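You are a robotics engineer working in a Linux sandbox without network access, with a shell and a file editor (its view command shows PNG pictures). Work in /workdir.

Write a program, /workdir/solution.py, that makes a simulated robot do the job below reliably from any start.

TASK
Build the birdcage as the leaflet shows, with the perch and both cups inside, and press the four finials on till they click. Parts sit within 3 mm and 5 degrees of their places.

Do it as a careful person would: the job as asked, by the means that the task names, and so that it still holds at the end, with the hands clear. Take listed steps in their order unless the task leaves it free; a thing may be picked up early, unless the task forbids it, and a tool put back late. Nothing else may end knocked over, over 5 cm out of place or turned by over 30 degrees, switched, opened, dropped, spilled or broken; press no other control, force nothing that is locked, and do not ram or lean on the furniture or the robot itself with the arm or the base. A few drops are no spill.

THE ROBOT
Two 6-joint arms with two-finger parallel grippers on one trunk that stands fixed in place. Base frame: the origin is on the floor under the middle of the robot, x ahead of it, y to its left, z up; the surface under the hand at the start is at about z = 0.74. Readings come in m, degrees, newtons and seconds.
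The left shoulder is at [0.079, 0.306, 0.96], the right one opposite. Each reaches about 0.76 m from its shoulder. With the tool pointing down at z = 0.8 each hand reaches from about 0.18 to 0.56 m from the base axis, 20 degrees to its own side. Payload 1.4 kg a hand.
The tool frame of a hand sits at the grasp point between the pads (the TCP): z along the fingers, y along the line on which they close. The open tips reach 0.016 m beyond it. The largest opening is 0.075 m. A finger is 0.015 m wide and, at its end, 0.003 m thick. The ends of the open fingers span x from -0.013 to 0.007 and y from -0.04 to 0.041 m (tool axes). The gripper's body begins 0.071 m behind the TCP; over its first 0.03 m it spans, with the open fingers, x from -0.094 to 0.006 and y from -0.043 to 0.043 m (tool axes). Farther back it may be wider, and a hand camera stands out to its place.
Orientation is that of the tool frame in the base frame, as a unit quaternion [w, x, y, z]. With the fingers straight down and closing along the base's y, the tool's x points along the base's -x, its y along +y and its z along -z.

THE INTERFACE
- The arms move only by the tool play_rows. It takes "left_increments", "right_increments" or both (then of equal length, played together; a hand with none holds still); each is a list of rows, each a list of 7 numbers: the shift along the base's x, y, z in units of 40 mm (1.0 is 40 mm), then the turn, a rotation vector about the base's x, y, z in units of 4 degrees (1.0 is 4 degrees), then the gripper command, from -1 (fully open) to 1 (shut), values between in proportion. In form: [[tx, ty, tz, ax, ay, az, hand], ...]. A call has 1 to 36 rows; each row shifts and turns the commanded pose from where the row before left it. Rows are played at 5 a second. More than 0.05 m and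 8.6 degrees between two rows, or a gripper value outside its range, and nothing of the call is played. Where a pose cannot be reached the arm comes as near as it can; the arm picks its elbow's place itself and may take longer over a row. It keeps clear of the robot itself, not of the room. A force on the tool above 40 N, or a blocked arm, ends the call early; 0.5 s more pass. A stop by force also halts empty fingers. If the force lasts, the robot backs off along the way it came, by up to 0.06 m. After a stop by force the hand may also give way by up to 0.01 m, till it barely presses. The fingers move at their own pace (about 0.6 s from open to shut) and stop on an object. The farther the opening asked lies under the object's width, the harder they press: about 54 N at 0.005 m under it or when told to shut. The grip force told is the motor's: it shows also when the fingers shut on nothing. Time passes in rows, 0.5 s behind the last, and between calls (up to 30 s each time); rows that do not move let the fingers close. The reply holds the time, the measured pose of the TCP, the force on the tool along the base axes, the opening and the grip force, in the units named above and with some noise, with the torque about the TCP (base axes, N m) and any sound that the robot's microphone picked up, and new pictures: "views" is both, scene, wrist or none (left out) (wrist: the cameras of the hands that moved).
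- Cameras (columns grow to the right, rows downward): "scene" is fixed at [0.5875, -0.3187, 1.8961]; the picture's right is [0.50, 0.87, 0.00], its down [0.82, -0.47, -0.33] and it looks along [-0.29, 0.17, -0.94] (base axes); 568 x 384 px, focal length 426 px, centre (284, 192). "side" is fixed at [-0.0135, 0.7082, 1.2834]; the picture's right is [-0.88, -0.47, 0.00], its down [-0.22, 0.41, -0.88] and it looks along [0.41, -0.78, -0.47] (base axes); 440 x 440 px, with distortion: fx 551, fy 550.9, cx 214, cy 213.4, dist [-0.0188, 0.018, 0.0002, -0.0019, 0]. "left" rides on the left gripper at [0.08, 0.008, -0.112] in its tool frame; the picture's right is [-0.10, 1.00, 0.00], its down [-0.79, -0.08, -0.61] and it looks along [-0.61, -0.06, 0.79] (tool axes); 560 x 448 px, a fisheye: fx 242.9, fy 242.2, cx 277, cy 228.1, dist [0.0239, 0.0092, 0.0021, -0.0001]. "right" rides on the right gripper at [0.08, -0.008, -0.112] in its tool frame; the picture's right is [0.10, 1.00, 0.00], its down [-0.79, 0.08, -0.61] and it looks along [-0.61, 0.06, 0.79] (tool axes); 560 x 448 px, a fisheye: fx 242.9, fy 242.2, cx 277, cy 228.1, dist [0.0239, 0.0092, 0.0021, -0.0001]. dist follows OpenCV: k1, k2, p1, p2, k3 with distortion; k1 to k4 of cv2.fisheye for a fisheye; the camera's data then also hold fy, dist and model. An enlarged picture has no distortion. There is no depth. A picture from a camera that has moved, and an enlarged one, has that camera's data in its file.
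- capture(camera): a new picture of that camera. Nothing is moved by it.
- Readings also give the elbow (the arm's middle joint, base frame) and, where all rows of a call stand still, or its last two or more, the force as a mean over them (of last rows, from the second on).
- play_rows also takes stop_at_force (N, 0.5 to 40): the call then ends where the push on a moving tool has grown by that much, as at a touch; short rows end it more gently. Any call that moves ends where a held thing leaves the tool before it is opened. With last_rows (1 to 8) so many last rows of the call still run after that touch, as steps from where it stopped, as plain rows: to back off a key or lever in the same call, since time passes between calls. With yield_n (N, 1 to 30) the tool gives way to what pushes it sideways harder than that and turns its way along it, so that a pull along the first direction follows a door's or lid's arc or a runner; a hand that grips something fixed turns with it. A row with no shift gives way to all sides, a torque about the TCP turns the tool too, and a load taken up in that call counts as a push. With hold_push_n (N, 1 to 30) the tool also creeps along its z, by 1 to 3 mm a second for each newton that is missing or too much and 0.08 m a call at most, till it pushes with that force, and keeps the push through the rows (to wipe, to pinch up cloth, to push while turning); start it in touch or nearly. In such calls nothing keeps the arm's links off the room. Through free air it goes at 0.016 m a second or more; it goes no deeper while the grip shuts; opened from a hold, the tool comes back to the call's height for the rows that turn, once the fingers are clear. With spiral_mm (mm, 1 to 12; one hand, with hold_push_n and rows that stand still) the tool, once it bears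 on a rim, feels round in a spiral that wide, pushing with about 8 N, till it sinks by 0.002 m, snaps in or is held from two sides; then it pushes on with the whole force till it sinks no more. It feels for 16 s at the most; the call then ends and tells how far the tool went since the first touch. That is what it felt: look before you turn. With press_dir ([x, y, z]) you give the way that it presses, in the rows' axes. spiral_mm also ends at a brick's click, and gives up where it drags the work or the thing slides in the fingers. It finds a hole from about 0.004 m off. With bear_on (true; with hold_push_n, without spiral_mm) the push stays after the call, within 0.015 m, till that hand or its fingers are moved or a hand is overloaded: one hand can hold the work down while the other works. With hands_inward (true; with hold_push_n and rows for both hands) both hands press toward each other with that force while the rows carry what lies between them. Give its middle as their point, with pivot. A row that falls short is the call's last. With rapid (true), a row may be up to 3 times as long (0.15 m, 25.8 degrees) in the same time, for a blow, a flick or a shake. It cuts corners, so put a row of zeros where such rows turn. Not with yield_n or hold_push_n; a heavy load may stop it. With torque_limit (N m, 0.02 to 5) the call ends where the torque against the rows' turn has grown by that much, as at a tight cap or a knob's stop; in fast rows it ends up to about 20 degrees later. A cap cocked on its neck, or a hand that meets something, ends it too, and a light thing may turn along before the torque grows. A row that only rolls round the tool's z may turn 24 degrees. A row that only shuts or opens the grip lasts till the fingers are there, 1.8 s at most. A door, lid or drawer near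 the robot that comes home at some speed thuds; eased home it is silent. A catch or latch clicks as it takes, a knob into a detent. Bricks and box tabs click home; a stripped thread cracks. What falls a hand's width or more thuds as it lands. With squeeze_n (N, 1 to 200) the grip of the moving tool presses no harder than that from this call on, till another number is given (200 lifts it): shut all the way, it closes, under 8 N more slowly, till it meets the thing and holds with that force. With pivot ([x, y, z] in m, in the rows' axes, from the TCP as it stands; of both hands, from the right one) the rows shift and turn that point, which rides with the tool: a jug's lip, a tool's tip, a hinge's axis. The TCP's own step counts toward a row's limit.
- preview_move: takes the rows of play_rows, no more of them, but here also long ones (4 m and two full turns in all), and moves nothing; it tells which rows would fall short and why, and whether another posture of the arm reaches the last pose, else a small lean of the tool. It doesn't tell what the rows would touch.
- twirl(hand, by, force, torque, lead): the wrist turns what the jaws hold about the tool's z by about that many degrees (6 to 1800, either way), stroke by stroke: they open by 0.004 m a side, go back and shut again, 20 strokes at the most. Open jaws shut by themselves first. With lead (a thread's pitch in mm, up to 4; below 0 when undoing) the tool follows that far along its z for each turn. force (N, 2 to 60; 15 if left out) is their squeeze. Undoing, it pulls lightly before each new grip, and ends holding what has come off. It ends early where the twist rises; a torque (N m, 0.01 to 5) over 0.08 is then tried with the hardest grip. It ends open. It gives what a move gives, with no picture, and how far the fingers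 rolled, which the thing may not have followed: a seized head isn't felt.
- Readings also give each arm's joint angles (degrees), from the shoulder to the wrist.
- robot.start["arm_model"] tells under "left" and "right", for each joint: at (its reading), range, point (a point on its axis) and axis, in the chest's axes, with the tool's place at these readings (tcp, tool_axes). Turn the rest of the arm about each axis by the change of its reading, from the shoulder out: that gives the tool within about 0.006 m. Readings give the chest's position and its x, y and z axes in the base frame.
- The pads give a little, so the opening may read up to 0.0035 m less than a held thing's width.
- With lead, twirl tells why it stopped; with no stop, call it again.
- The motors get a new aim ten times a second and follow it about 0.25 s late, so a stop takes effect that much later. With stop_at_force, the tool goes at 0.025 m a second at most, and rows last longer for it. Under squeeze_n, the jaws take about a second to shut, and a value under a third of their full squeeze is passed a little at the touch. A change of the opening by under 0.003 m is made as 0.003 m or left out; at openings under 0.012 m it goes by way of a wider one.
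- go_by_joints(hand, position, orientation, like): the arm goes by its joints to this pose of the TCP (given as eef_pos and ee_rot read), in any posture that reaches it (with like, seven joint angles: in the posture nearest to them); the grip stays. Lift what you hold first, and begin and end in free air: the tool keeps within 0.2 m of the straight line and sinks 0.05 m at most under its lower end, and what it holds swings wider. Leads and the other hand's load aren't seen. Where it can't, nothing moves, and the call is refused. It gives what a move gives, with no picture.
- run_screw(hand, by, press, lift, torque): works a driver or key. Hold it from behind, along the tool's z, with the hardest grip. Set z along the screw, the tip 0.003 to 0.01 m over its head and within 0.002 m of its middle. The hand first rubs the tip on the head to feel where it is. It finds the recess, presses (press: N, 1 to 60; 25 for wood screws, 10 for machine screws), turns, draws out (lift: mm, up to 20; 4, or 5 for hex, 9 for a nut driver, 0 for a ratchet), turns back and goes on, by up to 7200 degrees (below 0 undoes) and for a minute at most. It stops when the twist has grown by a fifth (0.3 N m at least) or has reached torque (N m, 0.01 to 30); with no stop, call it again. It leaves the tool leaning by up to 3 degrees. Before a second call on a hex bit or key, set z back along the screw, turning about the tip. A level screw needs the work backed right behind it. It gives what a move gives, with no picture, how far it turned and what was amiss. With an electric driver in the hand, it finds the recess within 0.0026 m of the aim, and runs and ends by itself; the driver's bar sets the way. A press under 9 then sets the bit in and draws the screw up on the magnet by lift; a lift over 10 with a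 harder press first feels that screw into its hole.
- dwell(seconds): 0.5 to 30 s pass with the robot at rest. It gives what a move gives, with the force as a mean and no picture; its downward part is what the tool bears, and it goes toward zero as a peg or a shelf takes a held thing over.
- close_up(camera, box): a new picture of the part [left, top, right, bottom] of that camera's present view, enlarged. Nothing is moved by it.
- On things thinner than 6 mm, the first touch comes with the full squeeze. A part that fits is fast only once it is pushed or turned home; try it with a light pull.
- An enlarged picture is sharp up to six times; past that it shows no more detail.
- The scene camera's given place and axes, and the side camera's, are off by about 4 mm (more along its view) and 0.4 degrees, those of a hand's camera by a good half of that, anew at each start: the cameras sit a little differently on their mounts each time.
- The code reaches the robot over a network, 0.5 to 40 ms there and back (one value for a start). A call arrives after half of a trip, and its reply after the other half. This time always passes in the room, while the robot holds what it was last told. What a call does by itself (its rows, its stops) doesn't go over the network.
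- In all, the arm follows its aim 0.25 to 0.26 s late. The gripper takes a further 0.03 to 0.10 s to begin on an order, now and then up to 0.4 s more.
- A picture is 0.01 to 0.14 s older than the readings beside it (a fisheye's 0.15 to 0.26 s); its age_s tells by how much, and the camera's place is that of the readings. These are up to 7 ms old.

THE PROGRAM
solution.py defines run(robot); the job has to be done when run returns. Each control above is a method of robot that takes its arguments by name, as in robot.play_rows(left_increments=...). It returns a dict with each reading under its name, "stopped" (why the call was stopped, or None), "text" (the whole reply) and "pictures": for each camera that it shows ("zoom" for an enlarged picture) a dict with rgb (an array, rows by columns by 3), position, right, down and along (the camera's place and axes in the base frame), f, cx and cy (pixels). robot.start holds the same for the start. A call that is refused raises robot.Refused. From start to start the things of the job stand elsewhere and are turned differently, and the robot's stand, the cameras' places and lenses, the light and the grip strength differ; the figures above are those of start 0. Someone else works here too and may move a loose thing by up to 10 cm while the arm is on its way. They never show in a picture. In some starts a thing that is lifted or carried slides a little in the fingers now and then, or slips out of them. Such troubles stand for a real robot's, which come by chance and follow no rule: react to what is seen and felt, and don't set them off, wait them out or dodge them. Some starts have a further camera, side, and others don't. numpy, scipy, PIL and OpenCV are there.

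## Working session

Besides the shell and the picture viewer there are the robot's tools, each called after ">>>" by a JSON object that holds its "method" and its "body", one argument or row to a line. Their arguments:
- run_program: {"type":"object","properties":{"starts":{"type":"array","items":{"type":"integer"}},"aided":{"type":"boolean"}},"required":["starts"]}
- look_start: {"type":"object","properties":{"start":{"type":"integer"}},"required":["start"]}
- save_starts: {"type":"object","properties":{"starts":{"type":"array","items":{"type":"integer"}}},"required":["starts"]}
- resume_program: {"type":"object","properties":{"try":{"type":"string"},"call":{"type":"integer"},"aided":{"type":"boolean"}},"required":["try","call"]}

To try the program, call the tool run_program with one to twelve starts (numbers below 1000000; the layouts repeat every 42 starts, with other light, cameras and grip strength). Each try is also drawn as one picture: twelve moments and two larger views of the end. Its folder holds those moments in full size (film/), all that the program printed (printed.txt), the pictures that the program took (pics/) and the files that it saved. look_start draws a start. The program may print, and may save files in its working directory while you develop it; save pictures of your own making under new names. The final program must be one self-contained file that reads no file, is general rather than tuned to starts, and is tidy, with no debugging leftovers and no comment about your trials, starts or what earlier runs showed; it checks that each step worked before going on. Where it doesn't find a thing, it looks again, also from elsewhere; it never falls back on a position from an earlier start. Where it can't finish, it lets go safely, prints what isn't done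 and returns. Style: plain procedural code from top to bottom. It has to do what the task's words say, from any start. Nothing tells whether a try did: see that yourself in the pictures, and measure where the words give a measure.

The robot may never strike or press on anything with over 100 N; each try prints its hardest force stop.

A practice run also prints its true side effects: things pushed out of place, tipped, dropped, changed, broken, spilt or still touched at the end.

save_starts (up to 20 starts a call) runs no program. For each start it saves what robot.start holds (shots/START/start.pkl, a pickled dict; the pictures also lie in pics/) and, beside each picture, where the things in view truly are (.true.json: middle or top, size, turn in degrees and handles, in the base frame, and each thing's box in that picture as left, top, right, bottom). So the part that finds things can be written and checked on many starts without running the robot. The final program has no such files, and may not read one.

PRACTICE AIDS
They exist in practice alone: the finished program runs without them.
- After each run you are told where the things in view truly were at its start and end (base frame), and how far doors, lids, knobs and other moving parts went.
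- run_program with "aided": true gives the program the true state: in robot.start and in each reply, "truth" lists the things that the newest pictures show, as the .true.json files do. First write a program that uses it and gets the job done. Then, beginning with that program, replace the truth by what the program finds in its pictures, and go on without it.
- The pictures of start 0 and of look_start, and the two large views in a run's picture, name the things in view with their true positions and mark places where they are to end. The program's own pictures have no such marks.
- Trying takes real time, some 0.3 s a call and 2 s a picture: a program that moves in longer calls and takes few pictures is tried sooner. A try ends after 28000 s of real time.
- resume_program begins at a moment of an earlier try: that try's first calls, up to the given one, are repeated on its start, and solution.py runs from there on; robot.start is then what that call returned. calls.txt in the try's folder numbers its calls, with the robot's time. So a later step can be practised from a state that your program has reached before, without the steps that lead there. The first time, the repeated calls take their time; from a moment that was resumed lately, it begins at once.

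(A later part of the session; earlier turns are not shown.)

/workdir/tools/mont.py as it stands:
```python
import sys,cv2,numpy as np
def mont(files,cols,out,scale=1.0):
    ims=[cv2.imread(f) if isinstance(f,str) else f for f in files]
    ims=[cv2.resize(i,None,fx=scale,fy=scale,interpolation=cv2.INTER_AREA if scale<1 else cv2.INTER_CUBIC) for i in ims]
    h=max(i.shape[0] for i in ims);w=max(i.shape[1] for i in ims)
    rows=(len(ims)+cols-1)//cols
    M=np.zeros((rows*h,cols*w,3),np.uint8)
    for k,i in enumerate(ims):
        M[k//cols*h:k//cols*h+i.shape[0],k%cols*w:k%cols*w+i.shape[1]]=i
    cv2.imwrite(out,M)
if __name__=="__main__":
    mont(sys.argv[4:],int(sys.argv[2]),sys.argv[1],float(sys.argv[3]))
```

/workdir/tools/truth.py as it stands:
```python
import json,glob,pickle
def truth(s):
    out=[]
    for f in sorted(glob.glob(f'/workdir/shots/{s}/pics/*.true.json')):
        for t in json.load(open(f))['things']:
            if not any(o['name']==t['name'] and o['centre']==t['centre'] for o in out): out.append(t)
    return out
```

```bash
cd /workdir; cat tools/devtail.py tools/mock.py tools/dev.py tools/build.sh; ls runs/011_start11 | head -20; ls runs/011_start11/film; wc runs/011_start11/dev.txt
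```

```text
# ---- development recorder (never part of the final program)
import pickle, time, traceback, sys as _sys, os as _os
np.set_printoptions(precision=4, suppress=True, linewidth=220)
DEV = {'log': open('dev.txt', 'w'), 'n': 0, 'clock': 0, 'calls': 0, 'reply': None}
def say(*a):
    print('%6.1f #%d' % (DEV['clock'], DEV['calls']), *a, file=DEV['log'], flush=True)
def off(A, B):
    return '%s %s' % (((A[:3, 3] - B[:3, 3]) / MM).round(1), (rotation_of(A @ inv(B)) / DEG).round(1))
class Rec:
    def __init__(s, r): s.r = r; s.start = r.start; s.Refused = r.Refused
    def __getattr__(s, k):
        def f(**kw):
            r = getattr(s.r, k)(**kw); DEV['calls'] += 1
            if 'clock' in r: DEV['clock'] = r['clock']; DEV['reply'] = r
            if r.get('truth'): DEV['truth'] = r['truth']
            t = r.get('text', '')
            extra = [l for l in t.split('\n') if any(w in l.lower() for w in ('sound', 'hear', 'click', 'thud', 'short', 'stop', 'slip', 'spiral', 'touch'))]
            if r.get('stopped') or extra: say('!!', k, r.get('stopped'), extra)
            return r
        return f
_fit = fit
def fit(cams, bodies, twists, others=(), wide=True):
    f = _fit(cams, bodies, twists, others, wide)
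    DEV['n'] += 1
    DEV.setdefault('fits', {})[DEV['n']] = ([dict({k: v for k, v in c.items() if k not in ('rgb', 'maps')}, sum=int(c['rgb'][::4, ::4].sum())) for c in cams], list(bodies), twists, list(others), wide, f)
    moved = [(p, f['move'] @ T) for p, T in bodies]
    ims = []
    for cam in cams:
        im = cam['rgb'][..., ::-1].copy()
        e = expected_edges(cam, moved, list(others) + cam.get('screens', []), np.eye(6))
        if len(e['pixels']):
            o, c = measure(cam, e, 1.5)
            for p, oo, cc in zip(e['pixels'].round().astype(int), o, c):
                im[p[1], p[0]] = (0, 255, 0) if abs(oo) < .9 and cc > .4 else (255, 0, 255)
        ims.append(cv2.copyMakeBorder(im, 0, 560 - im.shape[0], 0, 0, 0) if len(cams) > 1 else im)
    cv2.imwrite('f%04d.jpg' % DEV['n'], np.hstack(ims), [1, 93, cv2.IMWRITE_JPEG_SAMPLING_FACTOR, cv2.IMWRITE_JPEG_SAMPLING_FACTOR_444])
    kind = [k for k, v in SHAPES.items() if v is bodies[0][0]]
    say('  fit %d %s<%s %s x%d share %.2f n %d' % (DEV['n'], _sys._getframe(1).f_code.co_name, _sys._getframe(2).f_code.co_name, kind, len(cams), f['share'], f['count']), off(moved[0][1], bodies[0][1]))
    return f
def dump(name='state.pkl'):
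    pickle.dump({'ARMS': ARMS, 'THINGS': THINGS}, open(name, 'wb'))
def show_things():
    for n, T in THINGS.items():
        if n not in IN_RACK: say(n, T[:3, 3].round(4), round(yaw_of(T) / DEG, 1))
_run = run
def run(robot):
    t = time.process_time()
    try: _run(Rec(robot))
    except Exception:
        say(traceback.format_exc()); print(traceback.format_exc()[-600:])
    dump(); pickle.dump(DEV.get('fits'), open('fits.pkl', 'wb')); say('cpu', time.process_time() - t); print('clock', DEV['clock'], 'calls', DEV['calls'], 'cpu %.0f' % (time.process_time() - t))
"""Kinematic stand-in for the robot: runs solution.py's logic with perfect vision. usage: mock.py [-v] starts..."""
import sys,os,pickle,time,json
sys.path.insert(0,'/workdir/tools')
from truth import truth
verbose='-v' in sys.argv
os.makedirs('/tmp/mock%d'%os.getpid(),exist_ok=True); os.chdir('/tmp/mock%d'%os.getpid())
exec(compile(open('/workdir/solution.py').read(),'solution.py','exec'))
WID={'floor':.063,'roof':.026,'perch':.013,'post':.02,'finial':.018,'seed cup':.036,'water cup':.036}
class Mock:
    class Refused(Exception): pass
    def __init__(s,n):
        s.start=pickle.load(open(f'/workdir/shots/{n}/start.pkl','rb')); s.T={h:reading(s.start,h) for h in SIDE}; s.o={h:.075 for h in SIDE}; s.clock=0; s.pics=0; s.held={h:None for h in SIDE}
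        s.m={h:inv(s.T[h])@camera(s.start['pictures'][h])['T'] for h in SIDE}
    def rep(s):
        r={'stopped':None,'text':'','clock':s.clock,'pictures':{}}
        for h,T in s.T.items(): r.update({h+'_eef_pos':T[:3,3],h+'_ee_rot':np.roll(Rotation.from_matrix(T[:3,:3]).as_quat(),1),h+'_opening':s.o[h],h+'_force':[0,0,0],h+'_gripper_force':0})
        return r
    def play_rows(s,**k):
        for h in SIDE:
            R=k.get(h+'_increments')
            if R is None: continue
            assert 0<len(R)<=36; s.clock+=.2*len(R)+.5
            for r in np.array(R):
                assert norm(r[:3])*.04<=.05 and norm(r[3:6])*4<=8.6 and abs(r[6])<=1,r
                s.T[h]=shift(r[:3]*.04)@about(s.T[h][:3,3],r[3:6]*4*DEG)@s.T[h]
                assert leeway(joints(h,s.T[h]))>-1e-3,('limit',h,joints(h,s.T[h])/DEG)
                o=(1-r[6])/2*.075
                if s.held[h] and o>s.held[h]: s.held[h]=None
                if o<.001 and not s.held[h]:
                    c=[(gap(np.r_[apply(s.T[h],[0,0,.006]),0][None,None],bodies_of([n]))[0],n) for n in THINGS if n not in('rack','leaflet')]
                    d,n=min(c)
                    if d<.004: s.held[h]=WID.get(kind_of(n),.008)
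                s.o[h]=s.held[h] or o
        r=s.rep()
        if any(ARMS[h]['load'] and 'finial' in ARMS[h]['load'][0] for h in SIDE) and s.T[h][2,3]>.89: r['text']='click'
        return r
    def pic(s,c):
        s.pics+=1; p=dict(s.start['pictures'][c])
        if c in SIDE: T=s.T[c]@s.m[c]; p.update(position=T[:3,3],right=T[:3,0],down=T[:3,1],along=T[:3,2])
        return p
    def capture(s,camera): return {'pictures':{camera:s.pic(camera)}}
    def close_up(s,camera,box): return {'pictures':{'zoom':s.pic(camera)}}
    def dwell(s,seconds): s.clock+=seconds; return s.rep()
def fit(cams,bodies,twists,others=(),wide=True):
    return {'move':np.eye(4),'share':.9,'count':100,'twist':np.zeros(6),'unsure':twists*.2}
def lay(n):
    t=truth(n); W={}; g=lambda nm:[place(*x['centre'][:2],TABLE,x['yaw']*DEG) for x in t if x['name']==nm]
    W['floor']=g('cage floor')[0]; W['roof']=g('cage roof')[0]; W['rack']=g('door panel')[0]; W['leaflet']=W['rack']@place(.19,-.14,0)
    for c in('seed cup','water cup'):
        if g(c): W[c]=g(c)[0]
    F=[T@LYING for T in g('finial')]
    for nm,T in zip(FINIALS,F): W[nm]=T
    r=np.random.default_rng(n)
    for nm in FINIALS+['seed cup','water cup']:
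        while nm not in W:
            T=place(r.uniform(.22,.6),r.uniform(-.4,.1),TABLE,r.uniform(0,7))
            if gap(np.r_[T[:3,3]+.01*Z,0][None,None],[(shape_of(k),v) for k,v in W.items()])[0]>.04: W[nm]=T@LYING if 'fin' in nm else T
    return W
def spot(robot,source,cam,names):
    for nm in names:
        if nm not in THINGS and nm in WORLD: THINGS[nm]=WORLD[nm]
_say=say
def say(*a):
    if verbose: print(*a)
for n in [int(a) for a in sys.argv[1:] if a[0]!='-']:
    WORLD=lay(n); m=Mock(n); print('start',n,end=': '); run(m); sys.stdout.flush()
import glob,sys,pickle,time,json,os
sys.path.insert(0,'/workdir/tools')
for f in sorted(glob.glob('/workdir/src/*.py')): exec(compile(open(f).read(),f,'exec'))
from mont import mont
from truth import truth
np.set_printoptions(precision=4,suppress=True,linewidth=200)
def draw(cam,bodies,others=(),scale=1,im=None,col=(255,0,255),meas=False):
    if im is None: im=cv2.resize(cam['rgb'][...,::-1].copy(),None,fx=scale,fy=scale,interpolation=cv2.INTER_CUBIC)
    e=expected_edges(cam,list(bodies),list(others)+cam.get('screens',[]),np.eye(6))
    if not len(e['pixels']): return im
    o,c=measure(cam,e,2)
    for p,oo,cc in zip(e['pixels'],o,c):
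        k=col if not meas else ((0,255,0) if abs(oo)<.9 and cc>.4 else (0,0,255))
        x,y=((p+.5)*scale-.5).round().astype(int); im[max(y,0):y+1+(scale>1),max(x,0):x+1+(scale>1)]=k
    return im
_IDX={}
def refit(run,n):
    """inputs of fit number n of a run: cams,bodies,twists,others,wide,result"""
    run='/workdir/runs/'+run
    if run not in _IDX:
        _IDX[run]=(pickle.load(open(run+'/fits.pkl','rb')),{int(cv2.imread(f)[::4,::4].sum()):f for f in glob.glob(run+'/pics/*.png')})
    F,I=_IDX[run]; c,*rest=F[n]
    return ([dict(x,rgb=cv2.imread(I[x['sum']])[...,::-1].copy(),maps={}) for x in c],*rest)
#!/bin/bash
# build.sh            -> final solution.py ; build.sh dev [exp.py] -> with recorder (and experiment's run)
cd /workdir
if [ "$1" = dev ]; then cat src/*.py $2 tools/devtail.py > solution.py; else cat src/*.py > solution.py; fi
python3 -m pyflakes solution.py 2>/dev/null | head; python3 -c "import ast;ast.parse(open('/workdir/solution.py').read())"; wc -l solution.py
calls.txt
dev.txt
f0001.jpg
f0002.jpg
f0003.jpg
f0004.jpg
f0005.jpg
f0006.jpg
f0007.jpg
f0008.jpg
f0009.jpg
f0010.jpg
f0011.jpg
f0012.jpg
f0013.jpg
f0014.jpg
f0015.jpg
f0016.jpg
f0017.jpg
f0018.jpg
00_0s.png
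01_19s.png
02_48s.png
03_75s.png
04_101s.png
05_126s.png
06_167s.png
07_212s.png
08_272s.png
09_352s.png
10_478s.png
11_585s.png
  619  9555 50762 runs/011_start11/dev.txt
```

```bash
cd /workdir; awk '/PLAN post/{f=1} f' runs/011_start11/dev.txt | cut -c1-220 | head -220
```

```text
 234.9 #168 PLAN post 2 left 3.99 [ 11.  20. 104.  49.  -1.  11.] [-52.  16. 109.  49.   5. -37.]
 239.6 #170   fit 94 locate<see ['post'] x1 share 0.78 n 1929 [ 0.6  1.2 -1. ] [ 0.3 -0.  -0.3]
 241.7 #172   fit 95 locate<see ['post'] x1 share 0.75 n 165 [0.4 0.5 0.2] [ 0.2 -0.  -0.7]
 246.6 #177 grip post 2 0.0192 [-0.1  0.2  0.5] [-0.2  0.2  0.1] [-0.7 -0.2 -0.1]
 253.5 #180   fit 96 locate<put_in ['floor'] x1 share 0.60 n 569 [-0.6  0.1 -0.9] [0.  0.1 0.2]
 253.5 #180   fit 97 see_load<put_in ['post'] x1 share 0.45 n 150 [-6.2  1.5 -0.9] [0.7 2.6 0.2]
 253.5 #180 seen off [-4.56  6.68 14.64] [-0.   3.3 14.6] [1.5 2.  0.6] load [ 6.4 -0.   0. ] [-0.   2.7 -0.1]
 256.2 #182 !! play_rows stopped in row 1 (left hand): the force on the tool passed its limit at 50 N (the readings are from after the stop); the commanded pose is now the measured one ['stops so far: 1, the hardest at 5
 256.2 #182    settle [-1.73  4.23 12.99] [-0.7  2.5 16.3]
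 257.0 #183 !! play_rows None ['stops so far: 1, the hardest at 50 N']
 257.0 #183    settle [-3.83  7.23  8.47] [-0.1  2.1 26.1]
 258.1 #184 !! play_rows stopped in row 1 (left hand): the force on the tool passed its limit at 42 N (the readings are from after the stop); the commanded pose is now the measured one ['stops so far: 2, the hardest at 5
 258.1 #184    settle [-1.35  4.44 12.91] [-1.2  2.7 15.5]
 258.8 #185 !! play_rows None ['stops so far: 2, the hardest at 50 N']
 258.8 #185    settle [-4.31  7.69  7.87] [ 0.7  2.7 27.2]
 259.8 #186 !! play_rows stopped in row 1 (left hand): the force on the tool passed its limit at 42 N (the readings are from after the stop); the commanded pose is now the measured one ['stops so far: 3, the hardest at 5
 259.8 #186    settle [-1.02  4.32 12.88] [-0.8  0.9 15.5]
 259.8 #188   fit 98 locate<put_in ['floor'] x2 share 0.55 n 720 [-2.  -0.6 -1.3] [-0.  -0.  -0.3]
 259.8 #188   fit 99 locate<put_in ['floor'] x2 share 0.56 n 721 [-2.  -0.6 -1.5] [-0.  -0.1 -0.3]
 259.8 #188   fit 100 see_load<put_in ['post'] x2 share 0.45 n 216 [-0.8  1.3  0.4] [ 0.6  0.3 -0.1]
 259.8 #188 seen off [-0.7   5.66 14.69] [-0.2  3.4 14.7] [ 1.   0.2 -0.2] load [ 7.5  1.1 -0.6] [-0.5  3.1  0.1]
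 262.0 #189 !! play_rows None ['stops so far: 3, the hardest at 50 N']
 262.0 #189    settle [-3.83  9.08  9.56] [ 2.2  1.  32. ]
 262.9 #190 !! play_rows stopped in row 1 (left hand): the force on the tool passed its limit at 48 N (the readings are from after the stop); the commanded pose is now the measured one ['stops so far: 4, the hardest at 5
 262.9 #190    settle [-0.36  6.36 14.78] [-0.3  1.9 15.9]
 263.6 #191 !! play_rows None ['stops so far: 4, the hardest at 50 N']
 263.6 #191    settle [-2.66  9.75  9.1 ] [ 0.1  0.1 31.5]
 264.5 #192 !! play_rows stopped in row 1 (left hand): the force on the tool passed its limit at 49 N (the readings are from after the stop); the commanded pose is now the measured one ['stops so far: 5, the hardest at 5
 264.5 #192    settle [-0.03  6.6  14.7 ] [-1.5  2.2 17. ]
 265.2 #193 !! play_rows None ['stops so far: 5, the hardest at 50 N']
 265.2 #193    settle [-3.34  9.31  9.37] [ 0.4  0.7 31.3]
 265.2 #195   fit 101 locate<put_in ['floor'] x2 share 0.35 n 717 [-5.7  3.6 -1. ] [0.  0.2 0. ]
 265.2 #195   fit 102 locate<put_in ['floor'] x2 share 0.36 n 719 [-5.3  3.5 -2.4] [0.2 0.2 0. ]
 265.2 #195   fit 103 locate<put_in ['floor'] x2 share 0.37 n 718 [-5.3  3.5 -2.3] [0.2 0.2 0. ]
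 265.2 #195   fit 104 see_load<put_in ['post'] x2 share 0.45 n 219 [-0.7  0.2  0.1] [ 0.1  0.2 -0. ]
 265.2 #195 seen off [-4.46  9.1   9.4 ] [-3.3  6.   9.4] [ 1.4  0.5 -0.6] load [ 8.1  1.1 -0.9] [-0.5  3.3  0.1]
 267.8 #196 !! play_rows stopped in row 1 (left hand): the force on the tool passed its limit at 49 N (the readings are from after the stop); the commanded pose is now the measured one ['stops so far: 6, the hardest at 5
 267.8 #196    settle [-0.28  6.59 14.57] [-0.4  2.1 17.6]
 268.6 #197 !! play_rows None ['stops so far: 6, the hardest at 50 N']
 268.6 #197    settle [-3.47  9.39  9.44] [ 0.6  1.  31.2]
 269.4 #198 !! play_rows stopped in row 1 (left hand): the force on the tool passed its limit at 48 N (the readings are from after the stop); the commanded pose is now the measured one ['stops so far: 7, the hardest at 5
 269.4 #198    settle [-0.32  6.41 14.67] [-0.7  1.7 15.7]
 270.2 #199 !! play_rows None ['stops so far: 7, the hardest at 50 N']
 270.2 #199    settle [-3.32  9.69  9.55] [-0.8  0.9 31.3]
 271.1 #200 !! play_rows stopped in row 1 (left hand): the force on the tool passed its limit at 50 N (the readings are from after the stop); the commanded pose is now the measured one ['stops so far: 8, the hardest at 5
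 271.1 #200    settle [-0.17  6.11 14.56] [-0.6  1.4 14.9]
 272.2 #201 !! play_rows None ['stops so far: 8, the hardest at 50 N']
 272.2 #201    down [-0.37  6.12 14.25] [-0.4  0.6  5.1]
 273.4 #202 !! play_rows None ['stops so far: 8, the hardest at 50 N']
 273.4 #202    down [-1.72  7.71 13.05] [0.9 0.  9.4]
 274.5 #203 !! play_rows None ['stops so far: 8, the hardest at 50 N']
 274.5 #203    down [-2.54  8.72 11.16] [ 1.5 -0.4 10.2]
 275.6 #204 !! play_rows None ['stops so far: 8, the hardest at 50 N']
 275.6 #204    down [-2.86  9.43  9.76] [ 0.6 -0.1 12. ]
 292.3 #205 !! play_rows None ['the left tool went since the first touch: [-0.0011, 0.0009, 0.0]', 'stops so far: 8, the hardest at 50 N']
 292.3 #205    spiral None [ 0.43  7.11 15.52] [ 2.4 -2.8 -8.6] 
 292.3 #205 NOT IN
 293.3 #207 !! play_rows None ['stops so far: 8, the hardest at 50 N']
 294.8 #208 !! play_rows None ['stops so far: 8, the hardest at 50 N']
 294.8 #209   fit 105 locate<put_in ['floor'] x1 share 0.65 n 687 [ 1.1 -1.4  1. ] [-0.2  0.   0.2]
 294.8 #209   fit 106 put_in<run ['post'] x1 share 0.34 n 165 [1.3 0.9 0.7] [ 0.   3.4 -1.2]
 294.8 #209 PLAN post 1 left 3.97 [  2.  17. 109.  54.  17. -87.] [-41.  43.  67.  56.   7. -25.]
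 299.9 #210 !! play_rows None ['stops so far: 8, the hardest at 50 N']
 299.9 #211   fit 107 locate<see ['post'] x1 share 0.79 n 1148 [-0.3 -0.1 -0.8] [-0.1  0.1  0.6]
 302.1 #212 !! play_rows None ['stops so far: 8, the hardest at 50 N']
 302.1 #213   fit 108 locate<see ['post'] x1 share 0.78 n 214 [-0.4 -0.  -0.6] [ 0.   0.  -0.1]
 303.8 #214 !! play_rows None ['stops so far: 8, the hardest at 50 N']
 304.5 #215 !! play_rows None ['stops so far: 8, the hardest at 50 N']
 305.3 #216 !! play_rows None ['stops so far: 8, the hardest at 50 N']
 306.0 #217 !! play_rows None ['stops so far: 8, the hardest at 50 N']
 306.9 #218 !! play_rows None ['stops so far: 8, the hardest at 50 N']
 306.9 #218 grip post 1 0.0192 [ 0.3 -0.4 -0.2] [ 0.1 -0.2 -0. ] [ 1.9 -0.1  0.2]
 308.6 #219 !! play_rows None ['stops so far: 8, the hardest at 50 N']
 315.8 #220 !! play_rows None ['stops so far: 8, the hardest at 50 N']
 315.8 #221   fit 109 locate<put_in ['floor'] x1 share 0.61 n 476 [ 1.2  0.7 -0.7] [ 0.3 -0.3  0.2]
 315.8 #221   fit 110 see_load<put_in ['post'] x1 share 0.74 n 214 [0.2 0.3 1.2] [ 0.3 -0.   0.1]
 315.8 #221 seen off [-9.38  4.87 12.58] [-5.5  2.5 12.6] [1.1 1.7 0.7] load [-0.4  0.4 -1.2] [-0.3  0.1 -0. ]
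 317.7 #222 !! play_rows None ['stops so far: 8, the hardest at 50 N']
 318.4 #223 !! play_rows None ['stops so far: 8, the hardest at 50 N']
 318.4 #223    settle [-2.9   3.38 -1.35] [-2.   1.6 -1.5]
 319.1 #224 !! play_rows None ['stops so far: 8, the hardest at 50 N']
 319.1 #224    settle [-0.88  1.08 -0.12] [ 3.5 -1.9  0.2]
 319.9 #225 !! play_rows None ['stops so far: 8, the hardest at 50 N']
 319.9 #225    settle [ 0.59  0.2  -0.  ] [ 3.3 -3.3  0.8]
 320.6 #226 !! play_rows None ['stops so far: 8, the hardest at 50 N']
 320.6 #226    settle [ 0.59  0.3  -0.1 ] [ 2.8 -0.1 -0.3]
 321.3 #227 !! play_rows None ['stops so far: 8, the hardest at 50 N']
 321.3 #227    settle [-0.21 -0.21 -0.8 ] [-1.2  0.6 -0.6]
 321.3 #229   fit 111 locate<put_in ['floor'] x2 share 0.64 n 527 [-0.8 -0.8  1.4] [ 0.1  0.  -0.1]
 321.3 #229   fit 112 see_load<put_in ['post'] x2 share 0.68 n 309 [-0.1  0.1  0.2] [ 0.  -0.  -0.1]
 321.3 #229 seen off [ 0.53  0.65 -2.11] [ 0.3  0.8 -2.1] [-0.1 -0.1  0.1] load [-0.3  0.4 -1.4] [-0.3  0.1  0.1]
 323.3 #230 !! play_rows None ['stops so far: 8, the hardest at 50 N']
 323.3 #230    settle [ 0.34  0.37 -1.03] [-0.7  1.3  0.3]
 324.1 #231 !! play_rows None ['stops so far: 8, the hardest at 50 N']
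 324.1 #231    settle [ 1.28 -1.25  1.27] [-2.6  2.5  0. ]
 324.8 #232 !! play_rows None ['stops so far: 8, the hardest at 50 N']
 324.8 #232    settle [ 0.06 -0.3   0.24] [-2.8  1.6 -1.2]
 325.5 #233 !! play_rows None ['stops so far: 8, the hardest at 50 N']
 325.5 #233    settle [ 1.28 -0.11  1.05] [-4.1  4.1 -0.9]
 326.3 #234 !! play_rows None ['stops so far: 8, the hardest at 50 N']
 326.3 #234    settle [-0.72  1.11 -0.77] [ 4.  -3.9  0.8]
 326.3 #236   fit 113 locate<put_in ['floor'] x2 share 0.64 n 528 [-0.6  0.5  0. ] [ 0.  0. -0.]
 326.3 #236   fit 114 see_load<put_in ['post'] x2 share 0.68 n 310 [-0.1  0.1  0.3] [ 0.  -0.1 -0. ]
 326.3 #236 seen off [-0.44  0.23 -0.62] [-0.3  0.  -0.6] [0.1 0.1 0.1] load [-0.2  0.5 -1.8] [-0.4 -0.   0.1]
 328.2 #237 !! play_rows None ['stops so far: 8, the hardest at 50 N']
 328.2 #237    settle [0.36 0.18 0.17] [-4.3  4.5 -1.2]
 328.9 #238 !! play_rows None ['stops so far: 8, the hardest at 50 N']
 328.9 #238    settle [-0.53  1.03 -0.53] [ 0.1  0.5 -0.8]
 329.7 #239 !! play_rows None ['stops so far: 8, the hardest at 50 N']
 329.7 #239    settle [-0.71  0.49 -0.88] [ 1.8 -2.1 -0.2]
 330.4 #240 !! play_rows None ['stops so far: 8, the hardest at 50 N']
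 330.4 #240    settle [ 0.97 -1.15  0.21] [-2.2  1.8 -0.7]
 331.1 #241 !! play_rows None ['stops so far: 8, the hardest at 50 N']
 331.1 #241    settle [-0.1  -0.16 -0.12] [-4.4  4.3 -1.5]
 332.3 #242 !! play_rows None ['stops so far: 8, the hardest at 50 N']
 332.3 #242    down [-1.71 -0.34 -1.93] [ 7.  -5.5  1.3]
 333.4 #243 !! play_rows None ['stops so far: 8, the hardest at 50 N']
 333.4 #243    down [-0.77  0.05 -3.62] [-1.3  0.7 -0.1]
 334.5 #244 !! play_rows None ['stops so far: 8, the hardest at 50 N']
 334.5 #244    down [ 0.   -0.39 -3.8 ] [ 8.6 -7.4  5. ]
 335.6 #245 !! play_rows None ['stops so far: 8, the hardest at 50 N']
 335.6 #245    down [-0.3  -0.38 -4.5 ] [ 7.2 -6.7  7.9]
 352.4 #246 !! play_rows None ['the left tool went since the first touch: [-0.0012, 0.0009, 0.0]', 'stops so far: 8, the hardest at 50 N']
 352.4 #246    spiral None [ 0.42  0.63 -4.98] [-0.2 -0.8  6.5] 
 352.4 #246 NOT IN
 353.8 #248 !! play_rows None ['stops so far: 8, the hardest at 50 N']
 355.3 #249 !! play_rows None ['stops so far: 8, the hardest at 50 N']
 355.3 #250   fit 115 locate<put_in ['floor'] x1 share 0.62 n 462 [ 1.7 -0.9  1.4] [-0.1 -0.   0.1]
 355.3 #250   fit 116 put_in<run ['post'] x1 share 0.18 n 218 [-0.2  0.2 -0.3] [-0.2 -0.5 -1.6]
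 355.3 #250 PLAN post 3 left 3.79 [  3.  28.  92.  62. -14.  93.] [-69.  31.  86.  54.  13. -53.]
 361.0 #251 !! play_rows None ['stops so far: 8, the hardest at 50 N']
 361.0 #252   fit 117 locate<see ['post'] x1 share 0.77 n 1058 [ 1.9  1.6 -0.1] [ 0.2 -0.2 -0.6]
 363.2 #253 !! play_rows None ['stops so far: 8, the hardest at 50 N']
 363.2 #254   fit 118 locate<see ['post'] x1 share 0.76 n 112 [ 0.3 -0.8  0. ] [ 0.   0.  -0.1]
 364.9 #255 !! play_rows None ['stops so far: 8, the hardest at 50 N']
 365.7 #256 !! play_rows None ['stops so far: 8, the hardest at 50 N']
 366.4 #257 !! play_rows None ['stops so far: 8, the hardest at 50 N']
 367.1 #258 !! play_rows None ['stops so far: 8, the hardest at 50 N']
 368.0 #259 !! play_rows None ['stops so far: 8, the hardest at 50 N']
 368.0 #259 grip post 3 0.0192 [ 0.1 -0.5  0.5] [ 0.1  0.  -0.1] [ 0.8 -0.6  1.8]
 369.8 #260 !! play_rows None ['stops so far: 8, the hardest at 50 N']
 376.8 #261 !! play_rows None ['stops so far: 8, the hardest at 50 N']
 376.8 #262   fit 119 locate<put_in ['floor'] x1 share 0.35 n 1059 [-1.5 -0.8 -1.2] [ 0.   0.2 -0.5]
 376.8 #262   fit 120 locate<put_in ['floor'] x1 share 0.36 n 1058 [-1.7 -0.9 -0.8] [-0.1  0.2 -0.6]
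 376.8 #262   fit 121 locate<put_in ['floor'] x1 share 0.35 n 1059 [-1.4 -0.7 -1.4] [ 0.1  0.2 -0.6]
 376.8 #262   fit 122 see_load<put_in ['post'] x1 share 0.74 n 120 [0.3 0.3 0.1] [0.2 0.2 0. ]
 376.8 #262 seen off [-2.04  2.81 11.83] [ 0.3  1.1 11.9] [0.7 1.  0.6] load [-0.2  0.4 -0.1] [-0.2  0.3  0. ]
 379.1 #263 !! play_rows None ['stops so far: 8, the hardest at 50 N']
 379.8 #264 !! play_rows None ['stops so far: 8, the hardest at 50 N']
 379.8 #264    settle [-4.05  3.35 -2.45] [ 1.1 -3.5  4.3]
 380.6 #265 !! play_rows None ['stops so far: 8, the hardest at 50 N']
 380.6 #265    settle [-0.21  0.75 -1.51] [ 1.6 -4.6 -0.1]
 381.3 #266 !! play_rows None ['stops so far: 8, the hardest at 50 N']
 381.3 #266    settle [ 1.27 -1.18 -1.58] [ 0.7 -2.5 -0.8]
 382.0 #267 !! play_rows None ['stops so far: 8, the hardest at 50 N']
 382.0 #267    settle [ 1.81 -1.32  0.22] [-0.2  2.4 -1.2]
 382.7 #268 !! play_rows None ['stops so far: 8, the hardest at 50 N']
 382.7 #268    settle [ 0.79  0.73 -0.89] [-0.3 -2.4  0.5]
 382.7 #270   fit 123 locate<put_in ['floor'] x2 share 0.36 n 1032 [ 0.4 -0.2 -1.7] [-0.1 -0.1 -0.3]
 382.7 #270   fit 124 locate<put_in ['floor'] x2 share 0.36 n 1032 [ 0.7 -0.1 -2. ] [ 0.  -0.1 -0.4]
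 382.7 #270   fit 125 locate<put_in ['floor'] x2 share 0.35 n 1033 [ 1.  -0.1 -2.1] [-0.2 -0.3 -0.5]
 382.7 #270   fit 126 see_load<put_in ['post'] x2 share 0.72 n 113 [-0.7  0.2 -0. ] [0.1 0.3 0.1]
 382.7 #270 seen off [-0.12  0.36 -1.  ] [ 0.2  0.3 -1. ] [0.  0.2 0.1] load [ 0.5  0.4 -0.2] [-0.2  0.6 -0.1]
 384.7 #271 !! play_rows None ['stops so far: 8, the hardest at 50 N']
 384.7 #271    settle [-0.6   0.66 -0.32] [ 0.8 -0.5 -1. ]
 385.4 #272 !! play_rows None ['stops so far: 8, the hardest at 50 N']
 385.4 #272    settle [-0.07 -0.65  0.87] [-0.2  1.2 -1. ]
 386.1 #273 !! play_rows None ['stops so far: 8, the hardest at 50 N']
 386.1 #273    settle [-0.17 -0.44  0.58] [ 0.3 -0.9 -0.8]
 386.9 #274 !! play_rows None ['stops so far: 8, the hardest at 50 N']
 386.9 #274    settle [-0.17 -0.44  0.58] [ 0.7 -0.5  0.7]
 387.6 #275 !! play_rows None ['stops so far: 8, the hardest at 50 N']
 387.6 #275    settle [-0.8   0.55 -0.03] [ 0.1 -1.8  0.1]
 387.6 #277   fit 127 locate<put_in ['floor'] x2 share 0.36 n 1030 [-1.2 -0.7 -0.6] [-0.2 -0.1 -0.5]
 387.6 #277   fit 128 locate<put_in ['floor'] x2 share 0.35 n 1031 [-0.6 -0.5 -1.2] [-0.1 -0.3 -0.6]
 387.6 #277   fit 129 locate<put_in ['floor'] x2 share 0.36 n 1031 [-1.3 -0.7 -0.5] [-0.1 -0.  -0.6]
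 387.6 #277   fit 130 see_load<put_in ['post'] x2 share 0.71 n 113 [-0.4  0.1 -0. ] [0.1 0.2 0. ]
 387.6 #277 seen off [-1.32  0.14  0.19] [-0.6  0.   0.2] [0.1 0.3 0. ] load [ 0.9  0.4 -0.3] [-0.2  0.7 -0.1]
 389.5 #278 !! play_rows None ['stops so far: 8, the hardest at 50 N']
 389.5 #278    settle [-0.09  0.52 -0.92] [ 0.1 -3.1  0.2]
 390.4 #279 !! play_rows None ['stops so far: 8, the hardest at 50 N']
 390.4 #279    settle [ 0.42 -0.31  0.67] [-1.5  4.7 -0.9]
 391.1 #280 !! play_rows None ['stops so far: 8, the hardest at 50 N']
 391.1 #280    settle [ 0.04  0.77 -0.23] [ 1.1 -3.   0.4]
 391.8 #281 !! play_rows None ['stops so far: 8, the hardest at 50 N']
 391.8 #281    settle [0.62 0.27 0.27] [-1.3  3.5 -0.6]
 392.5 #282 !! play_rows None ['stops so far: 8, the hardest at 50 N']
 392.5 #282    settle [0.52 0.26 0.37] [-0.3  2.4 -0.6]
 393.7 #283 !! play_rows None ['stops so far: 8, the hardest at 50 N']
 393.7 #283    down [ 0.11  1.09 -1.63] [ 1.  -3.6  0.4]
 394.8 #284 !! play_rows None ['stops so far: 8, the hardest at 50 N']
 394.8 #284    down [ 0.96  0.15 -3.13] [-1.3  0.5  1.4]
 395.9 #285 !! play_rows None ['stops so far: 8, the hardest at 50 N']
 395.9 #285    down [ 0.15  0.17 -3.14] [ 0.8 -4.5  8.4]
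 397.1 #286 !! play_rows None ['stops so far: 8, the hardest at 50 N']
 397.1 #286    down [ 0.76  0.37 -3.21] [ 0.6 -4.   9.4]
 413.8 #287 !! play_rows None ['the left tool went since the first touch: [-0.0015, 0.001, -0.0002]', 'stops so far: 8, the hardest at 50 N']
 413.8 #287    spiral None [ 1.25  0.17 -3.4 ] [ 0.2 -4.7  7.1] 
 413.8 #287 NOT IN
 415.1 #289 !! play_rows None ['stops so far: 8, the hardest at 50 N']
 416.7 #290 !! play_rows None ['stops so far: 8, the hardest at 50 N']
 416.7 #291   fit 131 locate<put_in ['floor'] x1 share 0.40 n 1075 [-0.1  0.2 -0.8] [-0.1 -0.1 -0.4]
 416.7 #291   fit 132 locate<put_in ['floor'] x1 share 0.40 n 1076 [ 0.3  0.2 -1.1] [-0.1 -0.2 -0.5]
 416.7 #291   fit 133 locate<put_in ['floor'] x1 share 0.34 n 1079 [-0.8  0.3 -0.5] [-0.7 -0.4 -0.6]
 416.7 #291   fit 134 put_in<run ['post'] x1 share 0.04 n 190 [-0.4 -0.8 -0.1] [ 1.4 -0.8  0.1]
 416.7 #291 PLAN post 4 left 2.5 [  3.  29.  93.  57.  31. -86.] [-49.  56.  47.  60. -24.  52.]
 422.1 #292 !! play_rows None ['stops so far: 8, the hardest at 50 N']
 422.1 #293   fit 135 locate<see ['post'] x1 share 0.74 n 340 [-1.1  1.1 -1.5] [-0.1  0.   0.5]
 424.0 #294 !! play_rows None ['stops so far: 8, the hardest at 50 N']
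 424.0 #295   fit 136 locate<see ['post'] x1 share 0.77 n 229 [0.1 0.4 0.3] [-0.   0.   1.3]
 425.8 #296 !! play_rows None ['stops so far: 8, the hardest at 50 N']
 426.5 #297 !! play_rows None ['stops so far: 8, the hardest at 50 N']
 427.2 #298 !! play_rows None ['stops so far: 8, the hardest at 50 N']
 428.0 #299 !! play_rows None ['stops so far: 8, the hardest at 50 N']
 428.9 #300 !! play_rows None ['stops so far: 8, the hardest at 50 N']
 428.9 #300 grip post 4 0.0191 [0.3 0.3 0.6] [ 0.1 -0.   0.1] [-0.4  0.  -0.3]
 430.6 #301 !! play_rows None ['stops so far: 8, the hardest at 50 N']
 438.6 #302 !! play_rows None ['stops so far: 8, the hardest at 50 N']
 440.3 #303 !! play_rows None ['stops so far: 8, the hardest at 50 N']
 440.3 #304   fit 137 locate<put_in ['floor'] x1 share 0.31 n 711 [2.8 0.4 0.8] [ 0.  -0.1 -0.1]
```

```bash
cd /workdir; python3 tools/mont.py my/m.png 2 1 runs/011_start11/f0096.jpg runs/011_start11/f0097.jpg runs/011_start11/f0105.jpg runs/011_start11/f0109.jpg; grep -v '!!' runs/011_start11/dev.txt | sed -n '/grip floor/,/PLAN post/p' | cut -c1-170 | grep -v settle | head -80
```

```text
  76.0 #37 grip floor 0.0627 [-0.2  1.   1.4] [ 0.1 -0.1 -0.2] [-3.7  1.8  9.6]
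  77.9 #39   fit 51 see_load<run ['floor'] x1 share 0.96 n 392 [ 0.3  0.  -1.8] [-0.1 -0.   0.2]
  81.7 #41   fit 52 see_load<run ['floor'] x1 share 0.89 n 392 [-0.2 -0.1  0.2] [ 0.1  0.4 -0.1]
  81.7 #41 floor [-2.7  2.1 -4. ] [0.7 0.4 0.2] [ 4.2 -4.5 -5.3]
  84.0 #42 floor [-1.2  1.5  0.4] [0.3 0.1 0.1] [0.8 0.9 2.8]
  87.3 #45   fit 53 locate<see ['floor'] x1 share 0.84 n 437 [-1.1  2.2  1.2] [-0.2  0.4  0.2]
  87.3 #45 PLAN seed cup left 3.94 [-30.  61.  61.  38.  11. -27.] [-49.  42.  94.  25.  13. -32.]
  92.2 #48   fit 54 locate<see ['seed cup'] x2 share 0.66 n 292 [2.2 2.5 1. ] [-0.   0.1 -0. ]
  94.3 #51   fit 55 locate<see ['seed cup'] x2 share 0.54 n 292 [-0.6 -0.6 -0.8] [ 0.   0.1 -0. ]
  94.3 #51   fit 56 locate<see ['seed cup'] x2 share 0.54 n 292 [-0.6 -0.6 -0.8] [ 0.1  0.1 -0. ]
  94.3 #51   fit 57 locate<see ['seed cup'] x2 share 0.54 n 292 [-0.6 -0.6 -0.8] [ 0.1  0.1 -0. ]
 100.8 #55 grip seed cup 0.0345 [-0.1 -0.  -0. ] [ 0.1 -0.   0.1] [ 0.4 -1.1  1.6]
 105.3 #58   fit 58 locate<put_in ['floor'] x1 share 0.99 n 261 [-1.2  1.6  1.4] [-0.1  0.1  0.1]
 105.3 #58   fit 59 see_load<put_in ['seed cup'] x1 share 0.48 n 101 [ 0.9 -0.2 -0.3] [-0.2 -0.3  0. ]
 105.3 #58 seen off [-1.52 -1.01 15.34] [-1.6 -1.1 15.3] [ 0.1 -0.2 -0. ] load [-0.7  0.   0.7] [ 0.1 -0.3 -0. ]
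 110.7 #66   fit 60 locate<put_in ['floor'] x2 share 0.97 n 264 [ 0.2 -1.  -0.1] [-0.   0.  -0.1]
 110.7 #66   fit 61 see_load<put_in ['seed cup'] x2 share 0.50 n 149 [ 0.3 -0.  -0.1] [ 0.1 -0.2 -0. ]
 110.7 #66 seen off [0.37 0.66 1.16] [0.2 0.5 1.1] [ 0.3 -0.4  0.2] load [-0.9  0.1  0.8] [-0.1 -0.5  0. ]
 115.2 #73   fit 62 locate<put_in ['floor'] x2 share 0.95 n 263 [ 0.9  0.7 -0.1] [-0.   0.   0.1]
 115.2 #73   fit 63 see_load<put_in ['seed cup'] x2 share 0.52 n 154 [ 0.1  0.  -0. ] [ 0.1 -0.1  0. ]
 115.2 #73 seen off [-0.81 -0.76 -0.19] [-0.8 -0.7 -0.2] [-0.   0.1  0. ] load [-1.   0.1  0.9] [-0.2 -0.6  0.1]
 121.0 #79    down [ 0.64  0.36 -0.3 ] [-3.7  4.7  0.8]
 122.1 #80    down [-0.37  1.1  -2.71] [-2.4  3.8  2.2]
 123.3 #81    down [-0.96  0.52 -4.82] [-4.2  5.3  3.2]
 124.4 #82    down [ 0.15 -0.02 -6.18] [-2.1  3.3  3. ]
 125.5 #83    home None [-0.2 -0.2 -0.9] [-0.2  0.1 -0.1] [-3.   5.1  5.1]
 128.0 #87   fit 64 locate<put_in ['floor'] x1 share 0.98 n 273 [ 0.1 -0.2  0.9] [-0. -0. -0.]
 128.0 #87   fit 65 put_in<run ['seed cup'] x1 share 0.76 n 118 [-0.1 -0.2  0.4] [-0.1 -0.7 -0. ]
 128.0 #87 PLAN water cup right 2.95 [  1.  28. 138.  37.   6.  15.] [40. 50. 87. 57. 18. 52.]
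 137.3 #91   fit 66 locate<see ['water cup'] x2 share 0.54 n 100 [-5.9 -0.6 -1.3] [ 0.   0.  -0.1]
 137.3 #91   fit 67 locate<see ['water cup'] x2 share 0.55 n 100 [-5.3 -0.5 -2.9] [ 0.1  0.  -0.1]
 137.3 #91   fit 68 locate<see ['water cup'] x2 share 0.51 n 100 [-5.7 -0.5 -2.1] [ 0.1  0.  -0.1]
 139.4 #94   fit 69 locate<see ['water cup'] x2 share 0.66 n 60 [ 0.  -0.9 -0.1] [-0.  0.  0.]
 144.4 #96 grip water cup 0.0346 [-0.2 -0.4  0.2] [-0.2  0.   0.2] [-0.7  0.4 -0.1]
 149.5 #99   fit 70 locate<put_in ['floor'] x1 share 0.60 n 426 [-6.8  5.6  1.1] [ 0.2  0.8 -0.5]
 149.5 #99   fit 71 see_load<put_in ['water cup'] x1 share 0.63 n 103 [-0.1  0.2  1.2] [0.1 0.8 0. ]
 149.5 #99 seen off [ 5.68 -7.07 15.85] [ 5.6 -7.  15.8] [-0.2 -0.2  0.4] load [ 0.6  0.2 -1.1] [0.1 0.8 0. ]
 155.0 #107   fit 72 locate<put_in ['floor'] x2 share 0.51 n 452 [ 0.4 -0.5  0.5] [-0.1  0.1 -0.1]
 155.0 #107   fit 73 locate<put_in ['floor'] x2 share 0.51 n 452 [ 0.4 -0.5  0.5] [-0.1  0.2 -0.1]
 155.0 #107   fit 74 locate<put_in ['floor'] x2 share 0.51 n 452 [ 0.4 -0.5  0.5] [-0.1  0.2 -0.1]
 155.0 #107   fit 75 see_load<put_in ['water cup'] x2 share 0.56 n 187 [ 0.1 -0.1  1.5] [-0.2 -0.6 -0. ]
 155.0 #107 seen off [0.2  1.43 1.39] [-0.1  1.4  1.4] [ 0.  -0.7 -0.1] load [ 1.   0.1 -2.6] [0.1 0.2 0.1]
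 160.1 #114   fit 76 locate<put_in ['floor'] x2 share 0.50 n 457 [ 0.  -0.1 -0.1] [ 0.  0. -0.]
 160.1 #114   fit 77 locate<put_in ['floor'] x2 share 0.50 n 457 [ 0.  -0.1 -0.1] [-0.   0.  -0.1]
 160.1 #114   fit 78 locate<put_in ['floor'] x2 share 0.50 n 457 [ 0.  -0.1 -0.1] [ 0.   0.  -0.1]
 160.1 #114   fit 79 see_load<put_in ['water cup'] x2 share 0.57 n 191 [ 0.3 -0.2 -0. ] [-0.3 -0.6 -0. ]
 160.1 #114 seen off [0.55 0.98 0.26] [0.3 0.9 0.3] [ 0.1 -0.7  0. ] load [ 0.6  0.1 -2.7] [ 0.2 -0.5  0.1]
 166.2 #120    down [-0.94 -0.19 -1.28] [-4.7 -2.9  0.5]
 167.3 #121    down [-0.67 -0.24 -3.39] [-3.7 -2.2  0. ]
 168.4 #122    down [ 0.01 -0.57 -4.89] [-2.7 -1.3 -0.2]
 169.6 #123    down [ 0.28 -0.48 -6.79] [-1.9 -0.7  0.6]
 170.7 #124    home None [-1.1  0.4  1. ] [-0.   0.3 -0. ] [-2.8 -3.   4.3]
 173.6 #128   fit 80 locate<put_in ['floor'] x1 share 0.48 n 451 [-0.7  1.   0.8] [ 0.  -0.1  0.1]
 173.6 #128   fit 81 locate<put_in ['floor'] x1 share 0.48 n 451 [-0.7  1.1  1. ] [ 0.1 -0.1  0.1]
 173.6 #128   fit 82 locate<put_in ['floor'] x1 share 0.48 n 451 [-0.7  1.1  1. ] [ 0.1 -0.1  0.1]
 173.6 #128   fit 83 put_in<run ['water cup'] x1 share 0.71 n 118 [-1.2  0.4 -0.3] [-0.2 -0.2  0. ]
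 173.6 #128 PLAN perch left 3.99 [ 12.   7. 136.  37.   9. -78.] [-54.  45.  76.  53.   5. -38.]
 182.1 #131   fit 84 locate<see ['perch'] x1 share 0.78 n 1665 [-1.7  0.6 -1.2] [-0.   0.3  0.3]
 184.3 #133   fit 85 locate<see ['perch'] x1 share 0.73 n 110 [-0.3  1.8 -0.1] [-0.   0.   0.1]
 187.9 #136 grip perch 0.0116 [-0.5  0.1 -0. ] [-0.1  0.2 -0.2] [-0.8 -1.4  1.2]
 195.4 #139   fit 86 locate<put_in ['floor'] x1 share 0.83 n 590 [-1.2 -0.9  1.5] [-0.3  0.2 -0.1]
 195.4 #139   fit 87 see_load<put_in ['perch'] x1 share 0.71 n 76 [-0.7  0.1 -0.2] [-0.   0.5 -0.1]
 195.4 #139 seen off [-0.42  1.31 14.12] [-0.2  0.7 14.1] [0.4 0.2 0.1] load [ 0.8 -0.1  0.1] [0.1 0.5 0.1]
 201.0 #147   fit 88 locate<put_in ['floor'] x2 share 0.80 n 591 [-0.6 -0.6 -0.2] [-0.   0.1  0.3]
 201.0 #147   fit 89 see_load<put_in ['perch'] x2 share 0.62 n 140 [0.  0.2 0.4] [ 0.1 -0.2 -0.1]
 201.0 #147 seen off [-0.1   0.73  0.79] [-0.5  0.7  0.8] [ 0.1 -0.3 -0.3] load [ 0.7  0.1 -0.3] [-0.   0.3  0.2]
 205.8 #154   fit 90 locate<put_in ['floor'] x2 share 0.81 n 591 [ 1.2  1.  -0.1] [0.  0.  0.1]
 205.8 #154   fit 91 see_load<put_in ['perch'] x2 share 0.65 n 140 [ 0.1 -0.1  0.1] [-0.1 -0.1 -0. ]
 205.8 #154 seen off [-0.77 -1.44  0.1 ] [-0.8 -1.2  0.1] [-0.2  0.  -0.1] load [ 0.6  0.  -0.3] [0.  0.2 0.2]
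 211.9 #160    down [-1.14  1.35 -2.46] [ 0.1 -1.5 -0.2]
 213.0 #161    down [-1.24  1.68 -3.66] [-0.8 -1.2  1. ]
 214.2 #162    down [-1.24  1.68 -3.76] [ 2.6 -5.4  4. ]
 215.3 #163    down [-1.84  1.39 -4.26] [-0.3 -0.2  6.1]
 232.0 #164    spiral None [-0.63  2.48 -4.57] [-2.9  4.   5.5] 
 232.0 #164 NOT IN
 234.9 #168   fit 92 locate<put_in ['floor'] x1 share 0.78 n 537 [ 0.3 -0.2  1. ] [-0.  0.  0.]
 234.9 #168   fit 93 put_in<run ['perch'] x1 share 0.17 n 109 [0.2 0.3 0. ] [-0.4  0.2 -0.8]
 234.9 #168 PLAN post 2 left 3.99 [ 11.  20. 104.  49.  -1.  11.] [-52.  16. 109.  49.   5. -37.]
```

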